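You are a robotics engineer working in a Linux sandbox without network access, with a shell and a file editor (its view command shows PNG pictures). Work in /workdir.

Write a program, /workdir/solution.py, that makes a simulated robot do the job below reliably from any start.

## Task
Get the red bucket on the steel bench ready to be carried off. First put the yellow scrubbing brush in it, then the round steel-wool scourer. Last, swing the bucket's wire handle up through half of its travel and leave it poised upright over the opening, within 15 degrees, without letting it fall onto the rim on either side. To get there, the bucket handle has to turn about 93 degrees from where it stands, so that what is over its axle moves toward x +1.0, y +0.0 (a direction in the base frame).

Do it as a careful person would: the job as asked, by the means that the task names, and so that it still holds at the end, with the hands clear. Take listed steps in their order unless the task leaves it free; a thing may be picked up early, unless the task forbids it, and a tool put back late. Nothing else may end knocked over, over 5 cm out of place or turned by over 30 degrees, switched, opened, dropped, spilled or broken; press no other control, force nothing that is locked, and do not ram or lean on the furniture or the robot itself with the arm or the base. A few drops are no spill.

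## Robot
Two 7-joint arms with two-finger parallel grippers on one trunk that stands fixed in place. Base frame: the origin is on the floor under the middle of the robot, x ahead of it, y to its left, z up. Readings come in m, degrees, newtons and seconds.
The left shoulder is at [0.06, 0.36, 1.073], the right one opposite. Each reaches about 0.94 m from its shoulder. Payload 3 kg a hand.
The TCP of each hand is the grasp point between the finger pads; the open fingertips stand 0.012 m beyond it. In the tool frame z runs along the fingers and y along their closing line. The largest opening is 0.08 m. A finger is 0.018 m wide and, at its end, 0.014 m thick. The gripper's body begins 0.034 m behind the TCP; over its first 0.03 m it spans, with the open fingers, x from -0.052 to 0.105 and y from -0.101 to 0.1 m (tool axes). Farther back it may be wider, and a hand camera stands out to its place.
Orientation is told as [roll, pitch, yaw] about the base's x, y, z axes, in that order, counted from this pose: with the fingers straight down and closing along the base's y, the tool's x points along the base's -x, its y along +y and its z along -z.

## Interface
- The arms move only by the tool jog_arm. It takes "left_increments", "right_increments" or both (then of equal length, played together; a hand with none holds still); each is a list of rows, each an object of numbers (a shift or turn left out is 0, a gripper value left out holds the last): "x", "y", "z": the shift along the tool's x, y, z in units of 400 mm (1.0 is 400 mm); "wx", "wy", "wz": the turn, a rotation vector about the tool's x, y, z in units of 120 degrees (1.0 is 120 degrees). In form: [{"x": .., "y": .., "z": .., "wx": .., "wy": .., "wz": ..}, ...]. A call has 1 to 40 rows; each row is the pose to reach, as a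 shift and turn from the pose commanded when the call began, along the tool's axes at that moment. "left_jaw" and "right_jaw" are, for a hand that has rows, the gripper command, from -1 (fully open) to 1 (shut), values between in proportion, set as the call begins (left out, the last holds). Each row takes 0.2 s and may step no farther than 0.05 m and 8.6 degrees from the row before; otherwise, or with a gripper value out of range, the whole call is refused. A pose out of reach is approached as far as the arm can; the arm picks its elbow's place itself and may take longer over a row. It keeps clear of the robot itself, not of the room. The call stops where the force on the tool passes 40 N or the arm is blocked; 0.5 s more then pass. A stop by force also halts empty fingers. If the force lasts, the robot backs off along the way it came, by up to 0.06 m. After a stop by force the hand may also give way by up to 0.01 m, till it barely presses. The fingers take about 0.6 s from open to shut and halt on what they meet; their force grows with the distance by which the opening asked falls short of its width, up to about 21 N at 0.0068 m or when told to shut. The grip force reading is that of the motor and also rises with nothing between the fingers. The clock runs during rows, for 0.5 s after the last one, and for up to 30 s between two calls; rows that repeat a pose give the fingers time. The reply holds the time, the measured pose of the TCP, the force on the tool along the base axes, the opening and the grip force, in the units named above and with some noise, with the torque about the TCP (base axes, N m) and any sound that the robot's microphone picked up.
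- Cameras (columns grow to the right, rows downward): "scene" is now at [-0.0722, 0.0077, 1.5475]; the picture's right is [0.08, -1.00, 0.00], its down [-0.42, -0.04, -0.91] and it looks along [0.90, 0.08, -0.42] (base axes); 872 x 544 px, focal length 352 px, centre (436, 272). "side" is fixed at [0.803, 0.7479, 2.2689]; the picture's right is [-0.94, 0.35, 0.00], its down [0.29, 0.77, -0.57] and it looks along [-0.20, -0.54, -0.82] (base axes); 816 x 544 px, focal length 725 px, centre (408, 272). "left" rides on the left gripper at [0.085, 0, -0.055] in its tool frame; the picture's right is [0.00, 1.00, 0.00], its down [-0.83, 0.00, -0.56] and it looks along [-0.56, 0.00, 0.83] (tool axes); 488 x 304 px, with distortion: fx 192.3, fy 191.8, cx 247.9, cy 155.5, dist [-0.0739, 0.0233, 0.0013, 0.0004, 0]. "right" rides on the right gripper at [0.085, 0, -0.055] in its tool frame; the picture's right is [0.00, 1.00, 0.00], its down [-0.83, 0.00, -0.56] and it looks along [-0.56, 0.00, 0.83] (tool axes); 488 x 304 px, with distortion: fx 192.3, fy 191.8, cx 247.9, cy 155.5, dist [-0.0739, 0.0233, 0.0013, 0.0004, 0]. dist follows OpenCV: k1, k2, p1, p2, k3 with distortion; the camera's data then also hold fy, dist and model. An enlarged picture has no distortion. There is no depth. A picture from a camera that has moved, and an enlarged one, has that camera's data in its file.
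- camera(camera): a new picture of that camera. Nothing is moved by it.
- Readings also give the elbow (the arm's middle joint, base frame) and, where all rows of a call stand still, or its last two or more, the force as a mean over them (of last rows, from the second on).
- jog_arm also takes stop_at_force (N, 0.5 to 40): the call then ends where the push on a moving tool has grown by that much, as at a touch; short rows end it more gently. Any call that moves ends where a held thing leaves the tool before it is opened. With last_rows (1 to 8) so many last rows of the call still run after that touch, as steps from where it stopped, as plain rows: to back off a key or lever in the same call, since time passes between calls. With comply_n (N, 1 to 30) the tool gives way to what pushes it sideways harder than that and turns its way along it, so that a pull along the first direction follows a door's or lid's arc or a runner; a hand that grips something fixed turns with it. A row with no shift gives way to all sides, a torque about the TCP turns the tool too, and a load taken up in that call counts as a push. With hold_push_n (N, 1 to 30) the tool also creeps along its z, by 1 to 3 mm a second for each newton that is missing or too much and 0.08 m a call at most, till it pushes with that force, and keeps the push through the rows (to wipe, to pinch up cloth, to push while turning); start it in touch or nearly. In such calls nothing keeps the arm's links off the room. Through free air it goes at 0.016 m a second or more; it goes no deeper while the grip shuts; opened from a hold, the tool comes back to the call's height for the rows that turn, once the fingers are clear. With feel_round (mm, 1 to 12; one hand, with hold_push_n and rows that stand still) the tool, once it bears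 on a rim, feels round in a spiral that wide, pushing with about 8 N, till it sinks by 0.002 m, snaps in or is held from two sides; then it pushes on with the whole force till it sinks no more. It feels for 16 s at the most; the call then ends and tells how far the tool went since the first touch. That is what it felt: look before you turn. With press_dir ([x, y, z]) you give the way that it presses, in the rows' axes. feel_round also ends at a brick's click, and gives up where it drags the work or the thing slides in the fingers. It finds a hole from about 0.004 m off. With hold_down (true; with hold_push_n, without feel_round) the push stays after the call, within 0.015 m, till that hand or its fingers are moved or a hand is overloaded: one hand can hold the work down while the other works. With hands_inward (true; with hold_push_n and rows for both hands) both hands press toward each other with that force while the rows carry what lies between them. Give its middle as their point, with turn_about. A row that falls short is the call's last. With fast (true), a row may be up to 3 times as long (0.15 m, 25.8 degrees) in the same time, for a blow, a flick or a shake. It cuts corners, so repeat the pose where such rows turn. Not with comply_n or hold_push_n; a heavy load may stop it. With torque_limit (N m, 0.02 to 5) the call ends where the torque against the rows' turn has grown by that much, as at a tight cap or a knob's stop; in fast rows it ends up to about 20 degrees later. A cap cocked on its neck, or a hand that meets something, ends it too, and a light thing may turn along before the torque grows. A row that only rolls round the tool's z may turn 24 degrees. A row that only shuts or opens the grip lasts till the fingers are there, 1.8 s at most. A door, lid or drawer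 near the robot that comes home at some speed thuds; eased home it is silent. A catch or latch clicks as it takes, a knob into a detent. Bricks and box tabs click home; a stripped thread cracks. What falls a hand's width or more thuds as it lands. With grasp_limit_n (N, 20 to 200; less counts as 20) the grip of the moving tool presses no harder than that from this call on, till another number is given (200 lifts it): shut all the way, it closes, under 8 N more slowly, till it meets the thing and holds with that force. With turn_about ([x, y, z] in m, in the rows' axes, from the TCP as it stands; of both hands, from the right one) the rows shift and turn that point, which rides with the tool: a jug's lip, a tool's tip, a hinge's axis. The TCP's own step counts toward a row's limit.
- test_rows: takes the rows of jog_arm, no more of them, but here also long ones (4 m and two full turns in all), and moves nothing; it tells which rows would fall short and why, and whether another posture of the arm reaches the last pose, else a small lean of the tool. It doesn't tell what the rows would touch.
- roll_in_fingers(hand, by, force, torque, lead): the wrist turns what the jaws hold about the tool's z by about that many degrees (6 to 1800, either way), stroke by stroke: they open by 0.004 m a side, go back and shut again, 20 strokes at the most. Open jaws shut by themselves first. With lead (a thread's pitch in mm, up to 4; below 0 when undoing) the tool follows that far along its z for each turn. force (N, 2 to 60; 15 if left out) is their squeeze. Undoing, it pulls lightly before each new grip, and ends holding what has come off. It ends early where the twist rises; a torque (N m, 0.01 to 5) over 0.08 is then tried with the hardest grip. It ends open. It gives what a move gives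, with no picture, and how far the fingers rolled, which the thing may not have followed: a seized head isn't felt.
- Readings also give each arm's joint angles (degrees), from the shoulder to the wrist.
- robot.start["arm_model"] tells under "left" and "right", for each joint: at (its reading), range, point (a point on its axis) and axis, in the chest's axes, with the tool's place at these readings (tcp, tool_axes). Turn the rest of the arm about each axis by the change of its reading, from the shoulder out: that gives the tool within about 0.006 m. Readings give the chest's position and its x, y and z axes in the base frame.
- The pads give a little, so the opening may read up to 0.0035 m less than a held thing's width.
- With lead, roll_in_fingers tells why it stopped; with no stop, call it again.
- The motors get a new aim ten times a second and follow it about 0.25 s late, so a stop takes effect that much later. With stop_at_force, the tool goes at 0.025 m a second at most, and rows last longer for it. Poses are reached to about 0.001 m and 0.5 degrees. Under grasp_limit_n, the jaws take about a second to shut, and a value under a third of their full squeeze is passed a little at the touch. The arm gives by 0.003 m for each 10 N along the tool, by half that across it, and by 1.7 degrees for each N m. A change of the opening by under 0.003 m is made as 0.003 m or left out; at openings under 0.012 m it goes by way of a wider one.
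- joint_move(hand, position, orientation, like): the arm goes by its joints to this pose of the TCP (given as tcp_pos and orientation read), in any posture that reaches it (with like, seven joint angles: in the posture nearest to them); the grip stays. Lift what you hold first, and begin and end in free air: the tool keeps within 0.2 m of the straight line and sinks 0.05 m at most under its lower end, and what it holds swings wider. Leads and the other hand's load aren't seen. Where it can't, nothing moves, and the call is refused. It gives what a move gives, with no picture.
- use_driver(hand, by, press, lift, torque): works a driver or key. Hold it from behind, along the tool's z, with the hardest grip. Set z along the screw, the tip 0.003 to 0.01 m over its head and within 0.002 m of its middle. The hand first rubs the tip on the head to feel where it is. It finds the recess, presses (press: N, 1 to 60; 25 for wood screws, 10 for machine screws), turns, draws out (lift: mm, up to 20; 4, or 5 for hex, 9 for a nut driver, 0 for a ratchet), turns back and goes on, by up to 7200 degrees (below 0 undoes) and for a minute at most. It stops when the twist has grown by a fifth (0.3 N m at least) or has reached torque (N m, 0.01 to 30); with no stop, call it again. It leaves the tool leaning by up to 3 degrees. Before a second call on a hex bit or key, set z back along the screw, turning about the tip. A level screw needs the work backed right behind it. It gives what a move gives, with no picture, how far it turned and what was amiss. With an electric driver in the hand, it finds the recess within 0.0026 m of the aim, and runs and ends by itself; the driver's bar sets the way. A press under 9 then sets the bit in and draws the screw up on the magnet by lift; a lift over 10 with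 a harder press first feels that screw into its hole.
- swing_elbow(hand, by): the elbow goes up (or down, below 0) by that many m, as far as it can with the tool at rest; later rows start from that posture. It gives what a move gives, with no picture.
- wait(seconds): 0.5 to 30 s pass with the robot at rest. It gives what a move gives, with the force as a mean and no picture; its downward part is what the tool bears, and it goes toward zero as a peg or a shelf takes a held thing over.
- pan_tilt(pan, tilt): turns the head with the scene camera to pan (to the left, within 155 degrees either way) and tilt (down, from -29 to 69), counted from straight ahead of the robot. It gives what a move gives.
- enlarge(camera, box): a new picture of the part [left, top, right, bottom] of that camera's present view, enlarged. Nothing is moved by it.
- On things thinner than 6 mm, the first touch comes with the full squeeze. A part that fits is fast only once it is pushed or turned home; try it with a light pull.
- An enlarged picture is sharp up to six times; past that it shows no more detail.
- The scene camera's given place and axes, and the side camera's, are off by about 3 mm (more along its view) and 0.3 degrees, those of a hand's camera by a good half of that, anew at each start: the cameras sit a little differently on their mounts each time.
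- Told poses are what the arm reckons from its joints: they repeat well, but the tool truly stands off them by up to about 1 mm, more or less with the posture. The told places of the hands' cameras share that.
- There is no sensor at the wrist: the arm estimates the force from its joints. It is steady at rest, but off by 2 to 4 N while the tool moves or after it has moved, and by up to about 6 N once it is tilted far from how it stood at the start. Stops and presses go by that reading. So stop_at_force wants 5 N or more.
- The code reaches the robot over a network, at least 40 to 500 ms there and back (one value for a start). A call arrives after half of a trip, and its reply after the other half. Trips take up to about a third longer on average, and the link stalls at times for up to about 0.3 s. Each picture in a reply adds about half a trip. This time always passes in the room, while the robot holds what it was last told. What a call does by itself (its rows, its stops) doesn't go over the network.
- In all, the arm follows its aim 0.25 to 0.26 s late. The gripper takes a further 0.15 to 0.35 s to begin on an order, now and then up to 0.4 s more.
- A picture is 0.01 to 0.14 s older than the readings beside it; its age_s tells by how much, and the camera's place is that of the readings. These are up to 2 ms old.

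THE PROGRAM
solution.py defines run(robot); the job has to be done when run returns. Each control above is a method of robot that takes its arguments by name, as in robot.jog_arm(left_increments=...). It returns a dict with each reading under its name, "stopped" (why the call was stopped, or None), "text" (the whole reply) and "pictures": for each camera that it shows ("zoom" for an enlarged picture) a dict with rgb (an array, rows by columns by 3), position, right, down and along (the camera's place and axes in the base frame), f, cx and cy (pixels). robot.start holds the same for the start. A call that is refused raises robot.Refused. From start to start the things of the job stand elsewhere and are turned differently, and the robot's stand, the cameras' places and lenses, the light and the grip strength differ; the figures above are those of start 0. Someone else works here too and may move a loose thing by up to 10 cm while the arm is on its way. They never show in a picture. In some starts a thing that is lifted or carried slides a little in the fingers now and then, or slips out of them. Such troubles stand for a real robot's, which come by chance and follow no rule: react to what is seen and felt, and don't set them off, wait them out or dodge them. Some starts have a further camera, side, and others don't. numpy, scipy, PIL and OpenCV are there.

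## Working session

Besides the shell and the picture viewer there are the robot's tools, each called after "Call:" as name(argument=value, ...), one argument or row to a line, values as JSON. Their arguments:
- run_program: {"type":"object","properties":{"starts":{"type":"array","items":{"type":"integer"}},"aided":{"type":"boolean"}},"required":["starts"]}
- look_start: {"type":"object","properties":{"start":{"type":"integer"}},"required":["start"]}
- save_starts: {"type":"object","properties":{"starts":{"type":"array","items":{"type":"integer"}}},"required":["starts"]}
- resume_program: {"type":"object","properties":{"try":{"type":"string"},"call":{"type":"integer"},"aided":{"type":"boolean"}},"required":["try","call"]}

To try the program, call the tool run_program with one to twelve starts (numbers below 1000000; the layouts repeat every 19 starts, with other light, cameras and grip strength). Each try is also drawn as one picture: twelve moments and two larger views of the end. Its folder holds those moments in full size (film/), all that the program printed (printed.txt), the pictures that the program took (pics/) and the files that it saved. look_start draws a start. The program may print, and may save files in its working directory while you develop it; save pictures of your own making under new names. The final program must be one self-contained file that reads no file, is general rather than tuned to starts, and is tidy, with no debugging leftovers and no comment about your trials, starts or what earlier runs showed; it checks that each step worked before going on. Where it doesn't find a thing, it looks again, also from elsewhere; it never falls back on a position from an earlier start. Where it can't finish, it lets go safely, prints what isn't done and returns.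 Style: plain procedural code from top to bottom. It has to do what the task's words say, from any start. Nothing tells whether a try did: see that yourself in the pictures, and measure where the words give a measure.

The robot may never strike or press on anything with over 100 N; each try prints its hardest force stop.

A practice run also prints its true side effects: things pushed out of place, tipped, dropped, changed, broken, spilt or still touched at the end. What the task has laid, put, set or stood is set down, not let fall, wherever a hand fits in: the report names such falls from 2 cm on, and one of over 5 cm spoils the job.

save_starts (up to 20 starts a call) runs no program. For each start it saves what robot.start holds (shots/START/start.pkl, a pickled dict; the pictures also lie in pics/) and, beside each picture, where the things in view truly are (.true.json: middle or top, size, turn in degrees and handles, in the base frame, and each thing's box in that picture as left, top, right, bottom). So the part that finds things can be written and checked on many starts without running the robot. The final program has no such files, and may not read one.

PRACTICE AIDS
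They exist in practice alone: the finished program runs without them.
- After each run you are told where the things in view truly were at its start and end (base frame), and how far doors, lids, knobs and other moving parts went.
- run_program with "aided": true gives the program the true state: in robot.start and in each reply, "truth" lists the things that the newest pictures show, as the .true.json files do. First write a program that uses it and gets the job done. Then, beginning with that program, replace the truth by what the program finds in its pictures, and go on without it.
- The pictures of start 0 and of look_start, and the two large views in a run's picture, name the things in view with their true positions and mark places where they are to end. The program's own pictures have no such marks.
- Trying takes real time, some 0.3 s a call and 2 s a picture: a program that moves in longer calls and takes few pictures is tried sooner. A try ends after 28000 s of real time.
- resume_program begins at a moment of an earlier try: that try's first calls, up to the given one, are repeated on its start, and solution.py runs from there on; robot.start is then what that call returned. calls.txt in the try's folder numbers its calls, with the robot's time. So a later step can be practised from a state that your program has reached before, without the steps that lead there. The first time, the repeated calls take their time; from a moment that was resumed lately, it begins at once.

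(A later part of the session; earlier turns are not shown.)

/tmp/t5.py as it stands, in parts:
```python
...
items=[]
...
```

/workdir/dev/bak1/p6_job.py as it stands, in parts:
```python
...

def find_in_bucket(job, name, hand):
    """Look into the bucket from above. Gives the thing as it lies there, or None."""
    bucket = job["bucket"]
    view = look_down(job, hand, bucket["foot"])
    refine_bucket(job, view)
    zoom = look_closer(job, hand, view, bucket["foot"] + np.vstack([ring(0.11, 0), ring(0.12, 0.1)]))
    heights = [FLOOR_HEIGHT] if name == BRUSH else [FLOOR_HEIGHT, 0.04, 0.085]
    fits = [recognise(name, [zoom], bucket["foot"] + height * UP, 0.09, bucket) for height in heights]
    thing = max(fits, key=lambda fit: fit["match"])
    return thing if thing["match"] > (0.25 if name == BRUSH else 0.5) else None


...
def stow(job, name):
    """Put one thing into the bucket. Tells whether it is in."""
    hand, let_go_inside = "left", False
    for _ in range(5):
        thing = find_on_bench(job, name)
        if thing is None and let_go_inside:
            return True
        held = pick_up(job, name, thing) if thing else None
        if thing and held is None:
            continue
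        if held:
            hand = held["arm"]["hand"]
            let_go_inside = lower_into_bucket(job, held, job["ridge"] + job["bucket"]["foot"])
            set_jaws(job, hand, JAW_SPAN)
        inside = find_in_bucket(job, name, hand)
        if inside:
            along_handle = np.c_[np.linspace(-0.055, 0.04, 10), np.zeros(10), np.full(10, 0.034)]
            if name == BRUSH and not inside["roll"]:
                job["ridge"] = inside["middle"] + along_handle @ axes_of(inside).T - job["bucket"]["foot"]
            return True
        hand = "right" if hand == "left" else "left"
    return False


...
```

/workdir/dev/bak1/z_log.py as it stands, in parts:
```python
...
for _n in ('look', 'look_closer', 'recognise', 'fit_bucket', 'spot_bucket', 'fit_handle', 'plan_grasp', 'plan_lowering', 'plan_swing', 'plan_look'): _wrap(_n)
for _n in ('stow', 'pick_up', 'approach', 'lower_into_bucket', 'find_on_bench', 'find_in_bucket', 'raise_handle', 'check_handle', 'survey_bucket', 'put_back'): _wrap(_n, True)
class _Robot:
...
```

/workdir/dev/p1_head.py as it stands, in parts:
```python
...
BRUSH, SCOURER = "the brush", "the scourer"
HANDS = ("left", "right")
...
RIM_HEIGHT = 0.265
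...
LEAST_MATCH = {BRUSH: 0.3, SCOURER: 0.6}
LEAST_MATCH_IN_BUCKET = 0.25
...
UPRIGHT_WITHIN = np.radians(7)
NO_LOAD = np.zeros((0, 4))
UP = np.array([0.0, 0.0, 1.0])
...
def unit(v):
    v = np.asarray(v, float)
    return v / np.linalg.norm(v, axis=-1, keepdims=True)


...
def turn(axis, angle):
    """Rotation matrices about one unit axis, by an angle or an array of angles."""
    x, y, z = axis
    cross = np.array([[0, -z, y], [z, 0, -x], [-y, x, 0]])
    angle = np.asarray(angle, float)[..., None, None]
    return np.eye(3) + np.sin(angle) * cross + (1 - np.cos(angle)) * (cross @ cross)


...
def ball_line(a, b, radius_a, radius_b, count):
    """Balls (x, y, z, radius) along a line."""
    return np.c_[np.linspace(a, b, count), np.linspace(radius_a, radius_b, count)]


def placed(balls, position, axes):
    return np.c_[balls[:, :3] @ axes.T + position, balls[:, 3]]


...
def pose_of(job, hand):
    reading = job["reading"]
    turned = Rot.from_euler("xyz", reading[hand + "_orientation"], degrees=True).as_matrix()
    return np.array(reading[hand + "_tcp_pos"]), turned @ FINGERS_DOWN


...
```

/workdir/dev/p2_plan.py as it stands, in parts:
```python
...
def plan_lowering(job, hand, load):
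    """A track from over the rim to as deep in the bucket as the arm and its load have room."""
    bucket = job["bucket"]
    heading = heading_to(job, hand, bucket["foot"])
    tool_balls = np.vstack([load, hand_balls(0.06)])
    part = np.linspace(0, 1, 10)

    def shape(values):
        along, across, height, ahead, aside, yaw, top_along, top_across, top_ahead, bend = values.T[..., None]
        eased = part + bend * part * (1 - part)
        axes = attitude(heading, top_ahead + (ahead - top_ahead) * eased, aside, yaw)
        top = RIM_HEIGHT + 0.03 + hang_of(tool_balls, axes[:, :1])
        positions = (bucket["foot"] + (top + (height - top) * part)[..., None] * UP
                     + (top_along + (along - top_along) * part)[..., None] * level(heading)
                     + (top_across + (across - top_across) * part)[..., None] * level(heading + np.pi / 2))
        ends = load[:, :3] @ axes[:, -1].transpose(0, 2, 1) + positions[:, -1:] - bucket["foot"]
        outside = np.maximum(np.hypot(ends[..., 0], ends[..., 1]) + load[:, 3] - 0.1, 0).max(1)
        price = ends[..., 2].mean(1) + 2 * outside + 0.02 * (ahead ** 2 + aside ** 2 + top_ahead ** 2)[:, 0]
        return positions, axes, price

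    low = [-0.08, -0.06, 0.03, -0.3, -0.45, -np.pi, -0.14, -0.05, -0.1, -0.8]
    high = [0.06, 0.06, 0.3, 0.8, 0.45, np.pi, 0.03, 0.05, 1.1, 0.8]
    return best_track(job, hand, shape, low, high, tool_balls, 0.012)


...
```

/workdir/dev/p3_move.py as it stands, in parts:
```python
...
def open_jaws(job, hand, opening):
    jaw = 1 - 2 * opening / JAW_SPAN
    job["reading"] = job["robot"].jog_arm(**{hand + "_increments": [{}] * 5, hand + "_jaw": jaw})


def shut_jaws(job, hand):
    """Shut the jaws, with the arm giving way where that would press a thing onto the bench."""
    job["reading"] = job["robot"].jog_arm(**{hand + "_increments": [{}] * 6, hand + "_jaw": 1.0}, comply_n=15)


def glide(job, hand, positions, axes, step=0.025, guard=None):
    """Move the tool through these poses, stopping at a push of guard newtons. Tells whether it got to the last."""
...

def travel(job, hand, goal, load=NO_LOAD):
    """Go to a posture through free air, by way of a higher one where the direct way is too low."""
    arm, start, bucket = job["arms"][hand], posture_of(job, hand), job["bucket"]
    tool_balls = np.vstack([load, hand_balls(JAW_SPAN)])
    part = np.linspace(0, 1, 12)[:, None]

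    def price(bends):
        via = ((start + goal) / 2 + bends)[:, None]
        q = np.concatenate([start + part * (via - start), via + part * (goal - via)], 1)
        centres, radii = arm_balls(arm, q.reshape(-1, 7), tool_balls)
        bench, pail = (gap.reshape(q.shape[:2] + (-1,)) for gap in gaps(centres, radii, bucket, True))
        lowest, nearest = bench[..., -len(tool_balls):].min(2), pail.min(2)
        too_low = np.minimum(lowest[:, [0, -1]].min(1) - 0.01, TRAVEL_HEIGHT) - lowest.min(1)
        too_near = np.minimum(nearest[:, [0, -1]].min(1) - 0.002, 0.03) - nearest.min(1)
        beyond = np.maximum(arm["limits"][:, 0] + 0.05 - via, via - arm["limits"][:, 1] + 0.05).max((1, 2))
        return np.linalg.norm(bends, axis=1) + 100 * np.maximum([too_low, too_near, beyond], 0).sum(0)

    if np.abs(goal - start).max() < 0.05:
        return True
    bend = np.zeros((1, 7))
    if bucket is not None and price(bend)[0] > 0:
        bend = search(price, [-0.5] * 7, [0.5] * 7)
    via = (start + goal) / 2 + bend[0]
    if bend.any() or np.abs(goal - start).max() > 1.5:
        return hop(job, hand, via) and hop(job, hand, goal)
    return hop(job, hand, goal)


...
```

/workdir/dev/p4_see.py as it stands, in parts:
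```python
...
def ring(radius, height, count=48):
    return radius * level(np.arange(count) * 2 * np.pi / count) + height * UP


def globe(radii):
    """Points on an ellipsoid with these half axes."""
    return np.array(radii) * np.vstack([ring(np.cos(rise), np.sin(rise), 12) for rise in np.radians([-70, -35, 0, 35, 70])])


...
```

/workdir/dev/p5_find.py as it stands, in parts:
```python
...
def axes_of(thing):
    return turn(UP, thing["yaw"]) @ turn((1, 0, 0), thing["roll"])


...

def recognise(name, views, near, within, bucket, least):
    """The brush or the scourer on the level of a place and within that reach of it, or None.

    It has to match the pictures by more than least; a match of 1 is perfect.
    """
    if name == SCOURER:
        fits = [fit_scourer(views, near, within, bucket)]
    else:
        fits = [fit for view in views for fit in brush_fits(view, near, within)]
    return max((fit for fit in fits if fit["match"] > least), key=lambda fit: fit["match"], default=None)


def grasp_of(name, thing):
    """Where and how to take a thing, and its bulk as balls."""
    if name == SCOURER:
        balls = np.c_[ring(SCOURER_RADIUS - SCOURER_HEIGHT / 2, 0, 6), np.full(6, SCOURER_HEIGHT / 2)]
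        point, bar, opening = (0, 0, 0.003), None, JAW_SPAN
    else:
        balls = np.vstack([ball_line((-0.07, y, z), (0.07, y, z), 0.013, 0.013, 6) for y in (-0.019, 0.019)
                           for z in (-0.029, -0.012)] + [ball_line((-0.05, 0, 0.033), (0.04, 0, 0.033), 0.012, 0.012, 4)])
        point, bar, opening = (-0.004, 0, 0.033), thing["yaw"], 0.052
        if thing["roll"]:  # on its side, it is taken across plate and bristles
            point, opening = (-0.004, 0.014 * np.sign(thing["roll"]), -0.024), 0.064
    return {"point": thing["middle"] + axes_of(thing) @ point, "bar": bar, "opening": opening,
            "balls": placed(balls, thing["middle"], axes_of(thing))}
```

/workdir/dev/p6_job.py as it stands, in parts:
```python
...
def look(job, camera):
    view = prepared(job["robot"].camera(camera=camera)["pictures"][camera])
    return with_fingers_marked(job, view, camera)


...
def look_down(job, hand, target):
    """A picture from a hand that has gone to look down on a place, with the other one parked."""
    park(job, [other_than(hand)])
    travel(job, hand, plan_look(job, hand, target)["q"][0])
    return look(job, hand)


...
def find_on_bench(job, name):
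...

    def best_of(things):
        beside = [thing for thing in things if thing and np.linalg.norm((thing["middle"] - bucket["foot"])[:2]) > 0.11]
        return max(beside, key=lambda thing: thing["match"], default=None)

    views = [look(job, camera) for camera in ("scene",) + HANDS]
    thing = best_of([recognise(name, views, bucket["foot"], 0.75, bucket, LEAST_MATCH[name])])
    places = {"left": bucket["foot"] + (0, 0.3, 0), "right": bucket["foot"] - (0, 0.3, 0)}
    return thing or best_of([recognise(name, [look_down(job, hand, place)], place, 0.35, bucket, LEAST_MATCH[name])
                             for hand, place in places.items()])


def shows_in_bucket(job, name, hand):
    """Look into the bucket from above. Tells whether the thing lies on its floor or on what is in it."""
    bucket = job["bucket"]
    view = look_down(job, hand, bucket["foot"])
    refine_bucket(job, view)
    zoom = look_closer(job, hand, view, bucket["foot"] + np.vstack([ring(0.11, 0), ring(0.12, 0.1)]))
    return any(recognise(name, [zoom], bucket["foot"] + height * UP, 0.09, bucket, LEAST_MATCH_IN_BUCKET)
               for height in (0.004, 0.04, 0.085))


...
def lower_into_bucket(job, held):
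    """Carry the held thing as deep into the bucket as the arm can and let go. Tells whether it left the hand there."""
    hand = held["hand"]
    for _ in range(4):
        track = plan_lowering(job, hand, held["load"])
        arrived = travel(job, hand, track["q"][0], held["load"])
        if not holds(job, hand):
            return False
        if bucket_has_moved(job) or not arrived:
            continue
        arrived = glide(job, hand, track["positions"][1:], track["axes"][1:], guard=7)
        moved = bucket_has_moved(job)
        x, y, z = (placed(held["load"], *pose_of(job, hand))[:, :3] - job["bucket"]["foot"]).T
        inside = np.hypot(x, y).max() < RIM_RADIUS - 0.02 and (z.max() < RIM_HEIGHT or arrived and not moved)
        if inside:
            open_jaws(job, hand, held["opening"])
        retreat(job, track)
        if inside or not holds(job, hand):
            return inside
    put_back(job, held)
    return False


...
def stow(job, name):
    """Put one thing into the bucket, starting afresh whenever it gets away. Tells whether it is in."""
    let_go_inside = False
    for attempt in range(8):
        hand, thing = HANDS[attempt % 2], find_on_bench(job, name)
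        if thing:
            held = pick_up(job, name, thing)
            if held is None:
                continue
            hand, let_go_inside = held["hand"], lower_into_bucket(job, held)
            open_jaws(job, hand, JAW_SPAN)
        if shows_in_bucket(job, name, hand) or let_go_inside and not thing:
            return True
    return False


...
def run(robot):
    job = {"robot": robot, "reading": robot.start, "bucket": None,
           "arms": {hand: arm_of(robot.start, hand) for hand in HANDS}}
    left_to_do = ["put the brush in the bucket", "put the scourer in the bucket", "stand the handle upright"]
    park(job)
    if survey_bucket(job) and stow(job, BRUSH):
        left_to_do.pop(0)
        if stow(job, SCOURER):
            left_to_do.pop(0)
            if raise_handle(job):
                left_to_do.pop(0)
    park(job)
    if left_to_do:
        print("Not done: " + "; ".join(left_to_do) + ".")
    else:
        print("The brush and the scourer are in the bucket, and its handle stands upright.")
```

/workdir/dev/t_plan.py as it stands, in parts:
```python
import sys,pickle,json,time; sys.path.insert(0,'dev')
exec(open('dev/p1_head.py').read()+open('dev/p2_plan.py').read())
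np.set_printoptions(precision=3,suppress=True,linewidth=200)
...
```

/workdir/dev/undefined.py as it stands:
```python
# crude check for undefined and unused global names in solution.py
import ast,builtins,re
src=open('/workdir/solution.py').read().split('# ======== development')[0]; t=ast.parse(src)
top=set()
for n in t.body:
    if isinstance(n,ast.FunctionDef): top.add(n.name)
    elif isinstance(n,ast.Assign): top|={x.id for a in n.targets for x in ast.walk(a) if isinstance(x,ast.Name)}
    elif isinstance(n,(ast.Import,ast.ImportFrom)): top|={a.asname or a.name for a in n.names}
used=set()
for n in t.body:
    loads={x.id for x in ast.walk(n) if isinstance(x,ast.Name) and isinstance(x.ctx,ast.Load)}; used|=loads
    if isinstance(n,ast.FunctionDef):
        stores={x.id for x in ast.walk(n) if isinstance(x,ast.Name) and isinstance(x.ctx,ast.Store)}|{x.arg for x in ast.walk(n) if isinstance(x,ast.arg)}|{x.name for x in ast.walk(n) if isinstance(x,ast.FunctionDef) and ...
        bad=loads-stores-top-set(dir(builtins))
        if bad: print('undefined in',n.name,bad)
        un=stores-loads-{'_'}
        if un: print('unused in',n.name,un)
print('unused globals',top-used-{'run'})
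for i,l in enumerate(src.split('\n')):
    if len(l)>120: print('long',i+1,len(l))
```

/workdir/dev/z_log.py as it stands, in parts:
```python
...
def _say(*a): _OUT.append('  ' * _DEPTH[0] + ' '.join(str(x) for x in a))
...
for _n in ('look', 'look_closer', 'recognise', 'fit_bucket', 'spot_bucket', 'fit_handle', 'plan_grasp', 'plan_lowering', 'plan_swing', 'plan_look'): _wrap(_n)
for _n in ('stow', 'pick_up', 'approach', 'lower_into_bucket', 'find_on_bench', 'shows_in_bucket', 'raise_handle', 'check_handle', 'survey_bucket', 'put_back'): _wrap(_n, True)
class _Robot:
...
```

```bash
cd /workdir/dev; python - <<'E'
def sub(f,a,b):
    s=open(f).read(); assert s.count(a)==1,(f,a,s.count(a)); open(f,'w').write(s.replace(a,b))
f='p2_plan.py'
sub(f,'''    """A track from over the rim to as deep in the bucket as the arm and its load have room."""
''','''    """A track from over the rim to as deep in the bucket as the arm and its load have room.

    It ends beside the ridge of what already lies there, so that the load is not left balanced on it.
    """
''')
sub(f,'''        price = ends[..., 2].mean(1) + 2 * outside + 0.02 * (ahead ** 2 + aside ** 2 + top_ahead ** 2)[:, 0]
''','''        middle = ends.mean(1)
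        beside = np.linalg.norm(middle[:, None, :2] - job["ridge"][:, :2], axis=2).min(1, initial=0.025)
        price = middle[:, 2] + 2 * outside + 3 * (0.025 - beside)
        price += 0.02 * (ahead ** 2 + aside ** 2 + top_ahead ** 2)[:, 0]
''')
f='p5_find.py'
sub(f,'''def grasp_of(name, thing):''','''def brush_handle_balls():
    return ball_line((-0.05, 0, 0.033), (0.04, 0, 0.033), 0.012, 0.012, 7)


def grasp_of(name, thing):''')
sub(f,'''        balls = np.vstack([ball_line((-0.07, y, z), (0.07, y, z), 0.013, 0.013, 6) for y in (-0.019, 0.019)
                           for z in (-0.029, -0.012)] + [ball_line((-0.05, 0, 0.033), (0.04, 0, 0.033), 0.012, 0.012, 4)])
''','''        balls = np.vstack([ball_line((-0.07, y, z), (0.07, y, z), 0.013, 0.013, 6)
                           for y in (-0.019, 0.019) for z in (-0.029, -0.012)] + [brush_handle_balls()])
''')
f='p4_see.py'
sub(f,'''    return np.array(radii) * np.vstack([ring(np.cos(rise), np.sin(rise), 12) for rise in np.radians([-70, -35, 0, 35, 70])])
''','''    rises = np.radians([-70, -35, 0, 35, 70])
    return np.array(radii) * np.vstack([ring(np.cos(rise), np.sin(rise), 12) for rise in rises])
''')
f='p6_job.py'
sub(f,'''def shows_in_bucket(job, name, hand):
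    """Look into the bucket from above. Tells whether the thing lies on its floor or on what is in it."""
''','''def find_in_bucket(job, name, hand):
    """Look into the bucket from above. Gives the thing as it lies on the floor or on what is in there, or None."""
''')
sub(f,'''    return any(recognise(name, [zoom], bucket["foot"] + height * UP, 0.09, bucket, LEAST_MATCH_IN_BUCKET)
               for height in (0.004, 0.04, 0.085))
''','''    return best_match(recognise(name, [zoom], bucket["foot"] + height * UP, 0.09, bucket, LEAST_MATCH_IN_BUCKET)
                      for height in (0.004, 0.04, 0.085))
''')
sub(f,'''    def best_of(things):
        beside = [thing for thing in things if thing and np.linalg.norm((thing["middle"] - bucket["foot"])[:2]) > 0.11]
        return max(beside, key=lambda thing: thing["match"], default=None)

    views = [look(job, camera) for camera in ("scene",) + HANDS]
    thing = best_of([recognise(name, views, bucket["foot"], 0.75, bucket, LEAST_MATCH[name])])
    places = {"left": bucket["foot"] + (0, 0.3, 0), "right": bucket["foot"] - (0, 0.3, 0)}
    return thing or best_of([recognise(name, [look_down(job, hand, place)], place, 0.35, bucket, LEAST_MATCH[name])
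                             for hand, place in places.items()])
''','''    def beside_bucket(views, place, within):
        thing = recognise(name, views, place, within, bucket, LEAST_MATCH[name])
        return thing if thing and np.linalg.norm((thing["middle"] - bucket["foot"])[:2]) > 0.11 else None

    places = {"left": bucket["foot"] + (0, 0.3, 0), "right": bucket["foot"] - (0, 0.3, 0)}
    return (beside_bucket([look(job, camera) for camera in ("scene",) + HANDS], bucket["foot"], 0.75)
            or best_match(beside_bucket([look_down(job, hand, place)], place, 0.35) for hand, place in places.items()))
''')
sub(f,'''        if shows_in_bucket(job, name, hand) or let_go_inside and not thing:
            return True
''','''        inside = find_in_bucket(job, name, hand)
        if inside and name == BRUSH:
            job["ridge"] = placed(brush_handle_balls(), inside["middle"] - job["bucket"]["foot"], axes_of(inside))
        if inside or (let_go_inside and not thing):
            return True
''')
sub(f,'''"reading": robot.start, "bucket": None,
''','''"reading": robot.start, "bucket": None, "ridge": NO_BALLS,
''')
sub(f,'''(z.max() < RIM_HEIGHT or arrived and not moved)''','''(z.max() < RIM_HEIGHT or (arrived and not moved))''')
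sub('p1_head.py','NO_LOAD =','NO_BALLS =')
sub('p3_move.py','load=NO_LOAD','load=NO_BALLS')
f='p5_find.py'
sub(f,'''    return max((fit for fit in fits if fit["match"] > least), key=lambda fit: fit["match"], default=None)
''','''    return best_match(fit for fit in fits if fit["match"] > least)
''')
sub(f,'''def recognise(''','''def best_match(things):
    return max(filter(None, things), key=lambda thing: thing["match"], default=None)


def recognise(''')
sub('z_log.py',"'shows_in_bucket'","'find_in_bucket'")
E
cat > z_drop.py <<'E'

# ---- staged drops (dev only): the wrapper opens the jaws to rehearse the recovery
_STAGED = {}
_pick_up = pick_up; _hop = hop
def _let_fall(job, hand):
    _say('>>>> STAGED DROP'); open_jaws(job, hand, 0.08); job['robot'].wait(seconds=1.5); shut_jaws(job, hand)
def _mode(job):
    return int(abs(job['robot'].start['left_tcp_pos'][0] * 1e4) + abs(job['robot'].start['right_tcp_pos'][1] * 1e4)) % 4
def pick_up(job, name, thing):
    held = _pick_up(job, name, thing)
    if held and name not in _STAGED:
        _STAGED[name] = 1; hand = held['hand']; m = _mode(job); _say('>>>> mode', m)
        p, a = pose_of(job, hand)
        if m in (0, 1) and name == BRUSH:
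            a2 = a @ turn((1, 0, 0), 1.0 * (1 if m else -1))
            glide(job, hand, [p - (0, 0, 0.1)], [a2]); _let_fall(job, hand); glide(job, hand, [p], [a])
        elif m in (0, 2):
            _let_fall(job, hand)
        else:
            b = job['bucket']['foot']; f = 0.3 if m == 1 else 0.5
            glide(job, hand, [p + f * np.r_[(b - p)[:2], 0]], [a @ turn(unit((1, 1, 0)), 0.3)]); _let_fall(job, hand)
    return held
E
cat > build.sh <<'E'
#!/bin/sh
# build.sh [final|drop]: joins the parts into solution.py; without "final" the logging wrapper is appended
cd /workdir/dev
cat p1_head.py p2_plan.py p3_move.py p4_see.py p5_find.py p6_job.py > ../solution.py
[ "$1" = final ] || cat z_log.py >> ../solution.py
[ "$1" = drop ] && cat z_drop.py >> ../solution.py
python -m py_compile ../solution.py && python undefined.py
rm -rf ../__pycache__
E
./build.sh drop
```

```text
unused globals set()
```

Call:
run_program(
  starts=[40,41,42,43,44,45,46,47],
  aided=true,
)

```text
start 40: the program ran to its end; ended at 500 s after 207 calls; force stops 0; side effects: none; picture: runs/013_start40/film.png
truly, at the start (base frame, m): scrubbing brush middle [0.716, -0.194, 0.897], turned -158.0 degrees; bucket middle [0.755, 0.099, 0.987], turned -90.0 degrees; steel scourer middle [0.657, 0.252, 0.872], turned -53.0 degrees; bucket handle middle [0.622, 0.099, 1.093], turned to 93.0 degrees (shut 93.0, open -93.0)
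truly, at the end (base frame, m): scrubbing brush middle [0.858, -0.121, 0.881], turned -59.0 degrees; bucket middle [0.755, 0.099, 0.987], turned -90.0 degrees; steel scourer middle [0.657, 0.252, 0.872], turned -53.0 degrees; bucket handle middle [0.622, 0.099, 1.093], turned to 93.0 degrees (shut 93.0, open -93.0)
truly, parts that move: bucket handle turns from 93 (shut) to -93 (open) degrees: 93 at the start, 93 to 93 on the way, 93 at the end; utensil drawer slides from 0 (shut) to 400 (open) mm: 0 at the start, 0 to 0 on the way, 0 at the end; towel drawer slides from 0 (shut) to 400 (open) mm: 0 at the start, 0 to 0 on the way, 0 at the end; dish soap pump slides from 0 (shut) to 20 (open) mm: -0 at the start, -0 to -0 on the way, -0 at the end; sanitiser pump slides from 0 (shut) to 20 (open) mm: -0 at the start, -0 to -0 on the way, -0 at the end
Not done: put the brush in the bucket; put the scourer in the bucket; stand the handle upright.

start 41: the program ran to its end; ended at 240 s after 131 calls; force stops 0; side effects: scrubbing brush on the floor; picture: runs/013_start41/film.png
truly, at the start (base frame, m): scrubbing brush middle [0.742, -0.193, 0.897], turned 87.0 degrees; bucket middle [0.655, 0.049, 0.987], turned -90.0 degrees; steel scourer middle [0.743, 0.251, 0.872], turned -77.0 degrees; bucket handle middle [0.522, 0.049, 1.093], turned to 93.0 degrees (shut 93.0, open -93.0)
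truly, at the end (base frame, m): scrubbing brush middle [-0.406, -0.458, 0.026], turned -67.0 degrees; bucket middle [0.655, 0.049, 0.987], turned -90.0 degrees; steel scourer middle [0.743, 0.251, 0.872], turned -77.0 degrees; bucket handle middle [0.522, 0.049, 1.093], turned to 93.0 degrees (shut 93.0, open -93.0)
truly, parts that move: bucket handle turns from 93 (shut) to -93 (open) degrees: 93 at the start, 93 to 93 on the way, 93 at the end; dish soap pump slides from 0 (shut) to 20 (open) mm: -0 at the start, -0 to -0 on the way, -0 at the end; sanitiser pump slides from 0 (shut) to 20 (open) mm: -0 at the start, -0 to -0 on the way, -0 at the end; utensil drawer slides from 0 (shut) to 400 (open) mm: 0 at the start, 0 to 0 on the way, 0 at the end; towel drawer slides from 0 (shut) to 400 (open) mm: 0 at the start, 0 to 0 on the way, 0 at the end
Not done: put the brush in the bucket; put the scourer in the bucket; stand the handle upright.

start 42: the program ran to its end; ended at 308 s after 121 calls; force stops 0; side effects: none; picture: runs/013_start42/film.png
truly, at the start (base frame, m): scrubbing brush middle [0.62, -0.317, 0.897], turned 12.0 degrees; bucket middle [0.755, -0.001, 0.987], turned -90.0 degrees; steel scourer middle [0.817, 0.261, 0.872], turned 76.0 degrees; bucket handle middle [0.622, -0.001, 1.093], turned to 93.0 degrees (shut 93.0, open -93.0)
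truly, at the end (base frame, m): scrubbing brush middle [0.739, 0.01, 0.901], turned -169.0 degrees; bucket middle [0.755, -0.001, 0.987], turned -90.0 degrees; steel scourer middle [0.748, -0.065, 0.876], turned 42.0 degrees; bucket handle middle [0.755, -0.001, 1.233], turned to 0.3 degrees (shut 93.0, open -93.0)
truly, parts that move: bucket handle turns from 93 (shut) to -93 (open) degrees: 93 at the start, 0.3 to 93 on the way, 0.3 at the end; utensil drawer slides from 0 (shut) to 400 (open) mm: 0 at the start, 0 to 0 on the way, 0 at the end; towel drawer slides from 0 (shut) to 400 (open) mm: 0 at the start, 0 to 0 on the way, 0 at the end
The brush and the scourer are in the bucket, and its handle stands upright.

start 43: the program ran to its end; ended at 598 s after 236 calls; force stops 0; side effects: none; picture: runs/013_start43/film.png
truly, at the start (base frame, m): scrubbing brush middle [0.608, -0.301, 0.897], turned -169.0 degrees; bucket middle [0.705, 0.149, 0.987], turned -90.0 degrees; steel scourer middle [0.604, 0.427, 0.872], turned 100.0 degrees; bucket handle middle [0.572, 0.149, 1.093], turned to 93.0 degrees (shut 93.0, open -93.0)
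truly, at the end (base frame, m): scrubbing brush middle [0.698, -0.145, 0.881], turned -116.0 degrees; bucket middle [0.705, 0.149, 0.987], turned -90.0 degrees; steel scourer middle [0.604, 0.427, 0.872], turned 100.0 degrees; bucket handle middle [0.572, 0.149, 1.093], turned to 93.0 degrees (shut 93.0, open -93.0)
truly, parts that move: bucket handle turns from 93 (shut) to -93 (open) degrees: 93 at the start, 93 to 93 on the way, 93 at the end; utensil drawer slides from 0 (shut) to 400 (open) mm: 0 at the start, 0 to 0 on the way, 0 at the end; cutlery drawer slides from 0 (shut) to 400 (open) mm: 0 at the start, 0 to 0 on the way, 0 at the end; towel drawer slides from 0 (shut) to 400 (open) mm: 0 at the start, 0 to 0 on the way, 0 at the end; sanitiser pump slides from 0 (shut) to 20 (open) mm: -0 at the start, -0 to -0 on the way, -0 at the end; dish soap pump slides from 0 (shut) to 20 (open) mm: -0 at the start, -0 to -0 on the way, -0 at the end
Not done: put the brush in the bucket; put the scourer in the bucket; stand the handle upright.

start 44: the program ran to its end; ended at 847 s after 362 calls; force stops 0; side effects: none; picture: runs/013_start44/film.png
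truly, at the start (base frame, m): scrubbing brush middle [0.747, -0.383, 0.897], turned -6.0 degrees; bucket middle [0.805, 0.099, 0.987], turned -90.0 degrees; steel scourer middle [0.942, 0.395, 0.872], turned 50.0 degrees; bucket handle middle [0.672, 0.099, 1.093], turned to 93.0 degrees (shut 93.0, open -93.0)
truly, at the end (base frame, m): scrubbing brush middle [0.696, -0.2, 0.881], turned -21.0 degrees; bucket middle [0.805, 0.099, 0.987], turned -90.0 degrees; steel scourer middle [0.942, 0.395, 0.872], turned 50.0 degrees; bucket handle middle [0.672, 0.099, 1.093], turned to 93.0 degrees (shut 93.0, open -93.0)
truly, parts that move: bucket handle turns from 93 (shut) to -93 (open) degrees: 93 at the start, 93 to 93 on the way, 93 at the end; utensil drawer slides from 0 (shut) to 400 (open) mm: 0 at the start, 0 to 0 on the way, 0 at the end; cutlery drawer slides from 0 (shut) to 400 (open) mm: 0 at the start, 0 to 0 on the way, 0 at the end; towel drawer slides from 0 (shut) to 400 (open) mm: 0 at the start, 0 to 0 on the way, 0 at the end
Not done: put the brush in the bucket; put the scourer in the bucket; stand the handle upright.

start 45: the program ran to its end; ended at 229 s after 101 calls; force stops 0; side effects: none; picture: runs/013_start45/film.png
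truly, at the start (base frame, m): scrubbing brush middle [0.55, -0.288, 0.897], turned -146.0 degrees; bucket middle [0.655, 0.049, 0.987], turned -90.0 degrees; steel scourer middle [0.521, 0.133, 0.872], turned 151.0 degrees; bucket handle middle [0.522, 0.049, 1.093], turned to 93.0 degrees (shut 93.0, open -93.0)
truly, at the end (base frame, m): scrubbing brush middle [0.676, -0.387, 0.881], turned -83.0 degrees; bucket middle [0.655, 0.049, 0.987], turned -90.0 degrees; steel scourer middle [0.521, 0.133, 0.872], turned 151.0 degrees; bucket handle middle [0.522, 0.049, 1.093], turned to 93.0 degrees (shut 93.0, open -93.0)
truly, parts that move: bucket handle turns from 93 (shut) to -93 (open) degrees: 93 at the start, 93 to 93 on the way, 93 at the end; utensil drawer slides from 0 (shut) to 400 (open) mm: 0 at the start, 0 to 0 on the way, 0 at the end; towel drawer slides from 0 (shut) to 400 (open) mm: 0 at the start, 0 to 0 on the way, 0 at the end; sanitiser pump slides from 0 (shut) to 20 (open) mm: -0 at the start, -0 to -0 on the way, -0 at the end
Not done: put the brush in the bucket; put the scourer in the bucket; stand the handle upright.

start 46: the program ran to its end; ended at 227 s after 123 calls; force stops 0; side effects: none; picture: runs/013_start46/film.png
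truly, at the start (base frame, m): scrubbing brush middle [0.689, -0.366, 0.897], turned 64.0 degrees; bucket middle [0.755, 0.1, 0.987], turned -90.0 degrees; steel scourer middle [0.645, 0.193, 0.872], turned 105.0 degrees; bucket handle middle [0.623, 0.1, 1.093], turned to 93.0 degrees (shut 93.0, open -93.0)
truly, at the end (base frame, m): scrubbing brush middle [0.621, -0.428, 0.881], turned 40.0 degrees; bucket middle [0.755, 0.1, 0.987], turned -90.0 degrees; steel scourer middle [0.645, 0.193, 0.872], turned 105.0 degrees; bucket handle middle [0.623, 0.1, 1.093], turned to 93.0 degrees (shut 93.0, open -93.0)
truly, parts that move: bucket handle turns from 93 (shut) to -93 (open) degrees: 93 at the start, 93 to 93 on the way, 93 at the end; utensil drawer slides from 0 (shut) to 400 (open) mm: 0 at the start, 0 to 0 on the way, 0 at the end; cutlery drawer slides from 0 (shut) to 400 (open) mm: 0 at the start, 0 to 0 on the way, 0 at the end
Not done: put the brush in the bucket; put the scourer in the bucket; stand the handle upright.

start 47: the program ran to its end; ended at 305 s after 126 calls; force stops 0; side effects: none; picture: runs/013_start47/film.png
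truly, at the start (base frame, m): scrubbing brush middle [0.769, -0.238, 0.897], turned 56.0 degrees; bucket middle [0.655, 0.049, 0.987], turned -90.0 degrees; steel scourer middle [0.748, 0.348, 0.872], turned 170.0 degrees; bucket handle middle [0.522, 0.049, 1.093], turned to 93.0 degrees (shut 93.0, open -93.0)
truly, at the end (base frame, m): scrubbing brush middle [0.725, -0.218, 0.881], turned 122.0 degrees; bucket middle [0.655, 0.049, 0.987], turned -90.0 degrees; steel scourer middle [0.748, 0.348, 0.872], turned 170.0 degrees; bucket handle middle [0.522, 0.049, 1.093], turned to 93.0 degrees (shut 93.0, open -93.0)
truly, parts that move: bucket handle turns from 93 (shut) to -93 (open) degrees: 93 at the start, 93 to 93 on the way, 93 at the end; sanitiser pump slides from 0 (shut) to 20 (open) mm: -0 at the start, -0 to -0 on the way, -0 at the end; dish soap pump slides from 0 (shut) to 20 (open) mm: -0 at the start, -0 to -0 on the way, -0 at the end; utensil drawer slides from 0 (shut) to 400 (open) mm: 0 at the start, 0 to 0 on the way, 0 at the end; towel drawer slides from 0 (shut) to 400 (open) mm: 0 at the start, 0 to 0 on the way, 0 at the end
Not done: put the brush in the bucket; put the scourer in the bucket; stand the handle upright.
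```

```bash
cd /workdir; dev/build.sh final; for s in 40 44 47; do echo == $s; sed -n '/STAGED DROP/,$p' runs/013_start$s/out.txt | grep -E 'TRUTH scrub|recognise|plan_grasp|approach ->|pick_up ->|!!|w 0.0[0-4]' | cut -c1-215 | head -26; done
```

```text
unused globals set()
== 40
     TRUTH scrubbing brush [0.858, -0.121, 0.881] -59.0 106 
    recognise the brush (<view 13>) [0.757, 0.1032, 0.8646] 0.0900 0.2500 -> None
    recognise the brush (<view 13>) [0.757, 0.1032, 0.9006] 0.0900 0.2500 -> None
    recognise the brush (<view 13>) [0.757, 0.1032, 0.9456] 0.0900 0.2500 -> None
    recognise the brush (<view 15>, <view 16>, <view 17>) [0.757, 0.1032, 0.8606] 0.7500 0.3000 -> {middle [0.8527, -0.1185, 0.8861], yaw 5.3175, roll 1.8500, match 0.7804}
    plan_grasp  right {point [0.8663, -0.1043, 0.9062], bar 5.3175, opening 0.0640} () -> {price 0.0628, fault 0.0000, hand right}
      recognise the brush (<view 19>) [0.8527, -0.1185, 0.8606] 0.1600 0.3000 -> {middle [0.8585, -0.1231, 0.886], yaw 5.2776, roll 1.8500, match 0.5209}
    approach -> ({middle [0.8585, -0.1231, 0.886], yaw 5.2776, roll 1.8500, match 0.5209}, False)
    plan_grasp  right {point [0.8726, -0.1095, 0.9061], bar 5.2776, opening 0.0640} () -> {price 0.0575, fault 0.0000, hand right}
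      recognise the brush (<view 21>) [0.8585, -0.1231, 0.8606] 0.1600 0.3000 -> {middle [0.8585, -0.123, 0.8859], yaw 5.2704, roll 1.8500, match 0.5182}
      recognise the brush (<view 22>) [0.8585, -0.1231, 0.8606] 0.1600 0.3000 -> {middle [0.8597, -0.1273, 0.8846], yaw 5.2621, roll 1.8500, match 0.5425}
      recognise the brush (<view 23>) [0.8595, -0.1269, 0.8606] 0.1600 0.1800 -> None
    approach -> (None, False)
  pick_up -> None
    recognise the brush (<view 25>, <view 26>, <view 27>) [0.757, 0.1032, 0.8606] 0.7500 0.3000 -> {middle [0.8529, -0.1187, 0.8861], yaw 5.3191, roll 1.8500, match 0.7565}
    plan_grasp  right {point [0.8664, -0.1044, 0.9061], bar 5.3191, opening 0.0640} () -> {price 0.0628, fault 0.0000, hand right}
      recognise the brush (<view 29>) [0.8529, -0.1187, 0.8606] 0.1600 0.3000 -> {middle [0.8589, -0.123, 0.8859], yaw 5.2344, roll 1.8500, match 0.4952}
    approach -> ({middle [0.8589, -0.123, 0.8859], yaw 5.2344, roll 1.8500, match 0.4952}, False)
    plan_grasp  right {point [0.8736, -0.1099, 0.906], bar 5.2344, opening 0.0640} () -> {price 0.0578, fault 0.0000, hand right}
      recognise the brush (<view 31>) [0.8589, -0.123, 0.8606] 0.1600 0.3000 -> {middle [0.8582, -0.1225, 0.8859], yaw 5.2467, roll 1.8500, match 0.5129}
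      recognise the brush (<view 32>) [0.8582, -0.1225, 0.8606] 0.1600 0.3000 -> {middle [0.8576, -0.1229, 0.8848], yaw 5.2656, roll 1.8500, match 0.6544}
      recognise the brush (<view 33>) [0.8577, -0.1234, 0.8606] 0.1600 0.1800 -> None
    approach -> (None, False)
  pick_up -> None
    recognise the brush (<view 35>, <view 36>, <view 37>) [0.757, 0.1032, 0.8606] 0.7500 0.3000 -> {middle [0.8534, -0.1187, 0.8863], yaw -0.9591, roll 1.8500, match 0.7656}
    plan_grasp  right {point [0.8668, -0.1044, 0.9064], bar -0.9591, opening 0.0640} () -> {price 0.0630, fault 0.0000, hand right}
== 44
     TRUTH scrubbing brush [0.696, -0.2, 0.881] -21.0 106 
    recognise the brush (<view 15>) [0.8011, 0.0994, 0.8567] 0.0900 0.2500 -> None
    recognise the brush (<view 15>) [0.8011, 0.0994, 0.8927] 0.0900 0.2500 -> None
    recognise the brush (<view 15>) [0.8011, 0.0994, 0.9377] 0.0900 0.2500 -> None
    recognise the brush (<view 17>, <view 18>, <view 19>) [0.8011, 0.0994, 0.8527] 0.7500 0.3000 -> {middle [0.7004, -0.195, 0.8788], yaw -0.3133, roll 1.8500, match 0.6776}
    plan_grasp  right {point [0.7025, -0.1755, 0.8988], bar -0.3133, opening 0.0640} () -> {price 0.0131, fault 0.0000, hand right}
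      recognise the brush (<view 21>) [0.7004, -0.195, 0.8527] 0.1600 0.3000 -> {middle [0.7007, -0.1994, 0.8786], yaw -0.3988, roll 1.8500, match 0.4638}
      recognise the brush (<view 22>) [0.7005, -0.1993, 0.8527] 0.1600 0.3000 -> {middle [0.6992, -0.201, 0.8787], yaw -0.4151, roll 1.8500, match 0.5238}
      recognise the brush (<view 23>) [0.6992, -0.201, 0.8527] 0.1600 0.1800 -> {middle [0.678, -0.1929, 0.8778], yaw -0.4420, roll 1.8500, match 0.2108}
    approach -> ({middle [0.678, -0.1929, 0.8778], yaw -0.4420, roll 1.8500, match 0.2108}, False)
    plan_grasp  right {point [0.6826, -0.1738, 0.8979], bar -0.4420, opening 0.0640} () -> {price 0.0112, fault 0.0000, hand right}
      recognise the brush (<view 25>) [0.678, -0.1929, 0.8527] 0.1600 0.3000 -> {middle [0.6868, -0.1935, 0.8788], yaw 2.7310, roll -1.8500, match 0.4189}
    approach -> ({middle [0.6868, -0.1935, 0.8788], yaw 2.7310, roll -1.8500, match 0.4189}, False)
    plan_grasp  right {point [0.6981, -0.1775, 0.8989], bar 2.7310, opening 0.0640} () -> {price 0.0104, fault 0.0000, hand right}
      recognise the brush (<view 27>) [0.6868, -0.1935, 0.8527] 0.1600 0.3000 -> {middle [0.6999, -0.1997, 0.8787], yaw -0.3868, roll 1.8500, match 0.4508}
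    approach -> ({middle [0.6999, -0.1997, 0.8787], yaw -0.3868, roll 1.8500, match 0.4508}, False)
    plan_grasp  right {point [0.7035, -0.1804, 0.8987], bar -0.3868, opening 0.0640} () -> {price 0.0104, fault 0.0000, hand right}
      recognise the brush (<view 29>) [0.6999, -0.1997, 0.8527] 0.1600 0.3000 -> {middle [0.7001, -0.2, 0.8786], yaw -0.3950, roll 1.8500, match 0.4349}
      recognise the brush (<view 30>) [0.7001, -0.2, 0.8527] 0.1600 0.3000 -> {middle [0.6988, -0.2008, 0.8787], yaw -0.4132, roll 1.8500, match 0.4816}
      recognise the brush (<view 31>) [0.6989, -0.2009, 0.8527] 0.1600 0.1800 -> {middle [0.6966, -0.2163, 0.8951], yaw 5.7386, roll 0.0000, match 0.3046}
    approach -> ({middle [0.6966, -0.2163, 0.8951], yaw 5.7386, roll 0.0000, match 0.3046}, False)
    plan_grasp  right {point [0.6932, -0.2142, 0.9281], bar 5.7386, opening 0.0520} () -> {price 0.0003, fault 0.0000, hand right}
      recognise the brush (<view 33>) [0.6966, -0.2163, 0.8527] 0.1600 0.3000 -> {middle [0.6994, -0.1994, 0.8785], yaw -0.4150, roll 1.8500, match 0.4853}
    approach -> ({middle [0.6994, -0.1994, 0.8785], yaw -0.4150, roll 1.8500, match 0.4853}, False)
    plan_grasp  right {point [0.7034, -0.1802, 0.8986], bar -0.4150, opening 0.0640} () -> {price 0.0106, fault 0.0000, hand right}
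      recognise the brush (<view 35>) [0.6994, -0.1994, 0.8527] 0.1600 0.3000 -> {middle [0.6993, -0.1998, 0.8786], yaw -0.4235, roll 1.8500, match 0.4204}
== 47
     TRUTH scrubbing brush [0.725, -0.218, 0.881] 122.0 106 
    recognise the brush (<view 13>) [0.6545, 0.0444, 0.8608] 0.0900 0.2500 -> None
    recognise the brush (<view 13>) [0.6545, 0.0444, 0.8968] 0.0900 0.2500 -> None
    recognise the brush (<view 13>) [0.6545, 0.0444, 0.9418] 0.0900 0.2500 -> None
    recognise the brush (<view 15>, <view 16>, <view 17>) [0.6545, 0.0444, 0.8568] 0.7500 0.3000 -> {middle [0.7283, -0.222, 0.8826], yaw 2.0873, roll -1.8500, match 0.7861}
    plan_grasp  right {point [0.747, -0.2159, 0.9027], bar 2.0873, opening 0.0640} () -> {price 0.0175, fault 0.0000, hand right}
      recognise the brush (<view 19>) [0.7283, -0.222, 0.8568] 0.1600 0.3000 -> None
    approach -> (None, False)
  pick_up -> None
    recognise the brush (<view 21>, <view 22>, <view 23>) [0.6545, 0.0444, 0.8568] 0.7500 0.3000 -> {middle [0.7279, -0.2212, 0.8827], yaw 2.0843, roll -1.8500, match 0.7836}
    plan_grasp  right {point [0.7466, -0.2153, 0.9028], bar 2.0843, opening 0.0640} () -> {price 0.0176, fault 0.0000, hand right}
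      recognise the brush (<view 25>) [0.7279, -0.2212, 0.8568] 0.1600 0.3000 -> None
    approach -> (None, False)
  pick_up -> None
    recognise the brush (<view 27>, <view 28>, <view 29>) [0.6545, 0.0444, 0.8568] 0.7500 0.3000 -> {middle [0.7281, -0.2217, 0.8827], yaw 2.0859, roll -1.8500, match 0.7886}
    plan_grasp  right {point [0.7468, -0.2157, 0.9027], bar 2.0859, opening 0.0640} () -> {price 0.0176, fault 0.0000, hand right}
      recognise the brush (<view 31>) [0.7281, -0.2217, 0.8568] 0.1600 0.3000 -> {middle [0.7294, -0.2169, 0.8825], yaw 2.1176, roll -1.8500, match 0.3589}
      recognise the brush (<view 32>) [0.7295, -0.217, 0.8568] 0.1600 0.3000 -> {middle [0.7288, -0.2168, 0.8821], yaw 2.1521, roll -1.8500, match 0.3495}
      recognise the brush (<view 33>) [0.7288, -0.2166, 0.8568] 0.1600 0.1800 -> None
    approach -> (None, False)
  pick_up -> None
    recognise the brush (<view 35>, <view 36>, <view 37>) [0.6545, 0.0444, 0.8568] 0.7500 0.3000 -> {middle [0.7281, -0.2217, 0.8827], yaw 2.0850, roll -1.8500, match 0.7911}
    plan_grasp  right {point [0.7468, -0.2157, 0.9028], bar 2.0850, opening 0.0640} () -> {price 0.0175, fault 0.0000, hand right}
      recognise the brush (<view 39>) [0.7281, -0.2217, 0.8568] 0.1600 0.3000 -> None
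    approach -> (None, False)
  pick_up -> None
```

Call:
run_program(
  starts=[49],
)

```text
start 49: the program ran to its end; ended at 196 s after 74 calls; force stops 0; side effects: none; picture: runs/014_start49/film.png
truly, at the start (base frame, m): scrubbing brush middle [0.711, -0.241, 0.897], turned 54.0 degrees; bucket middle [0.805, 0.099, 0.987], turned -90.0 degrees; steel scourer middle [0.667, 0.278, 0.872], turned -91.0 degrees; bucket handle middle [0.672, 0.099, 1.093], turned to 93.0 degrees (shut 93.0, open -93.0)
truly, at the end (base frame, m): scrubbing brush middle [0.829, 0.065, 0.885], turned -148.0 degrees; bucket middle [0.806, 0.099, 0.987], turned -90.0 degrees; steel scourer middle [0.784, 0.158, 0.876], turned 128.0 degrees; bucket handle middle [0.805, 0.099, 1.233], turned to 0.6 degrees (shut 93.0, open -93.0)
truly, parts that move: bucket handle turns from 93 (shut) to -93 (open) degrees: 93 at the start, 0.6 to 93 on the way, 0.6 at the end; utensil drawer slides from 0 (shut) to 400 (open) mm: 0 at the start, 0 to 0 on the way, 0 at the end; towel drawer slides from 0 (shut) to 400 (open) mm: 0 at the start, 0 to 0 on the way, 0 at the end
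The brush and the scourer are in the bucket, and its handle stands upright.
```

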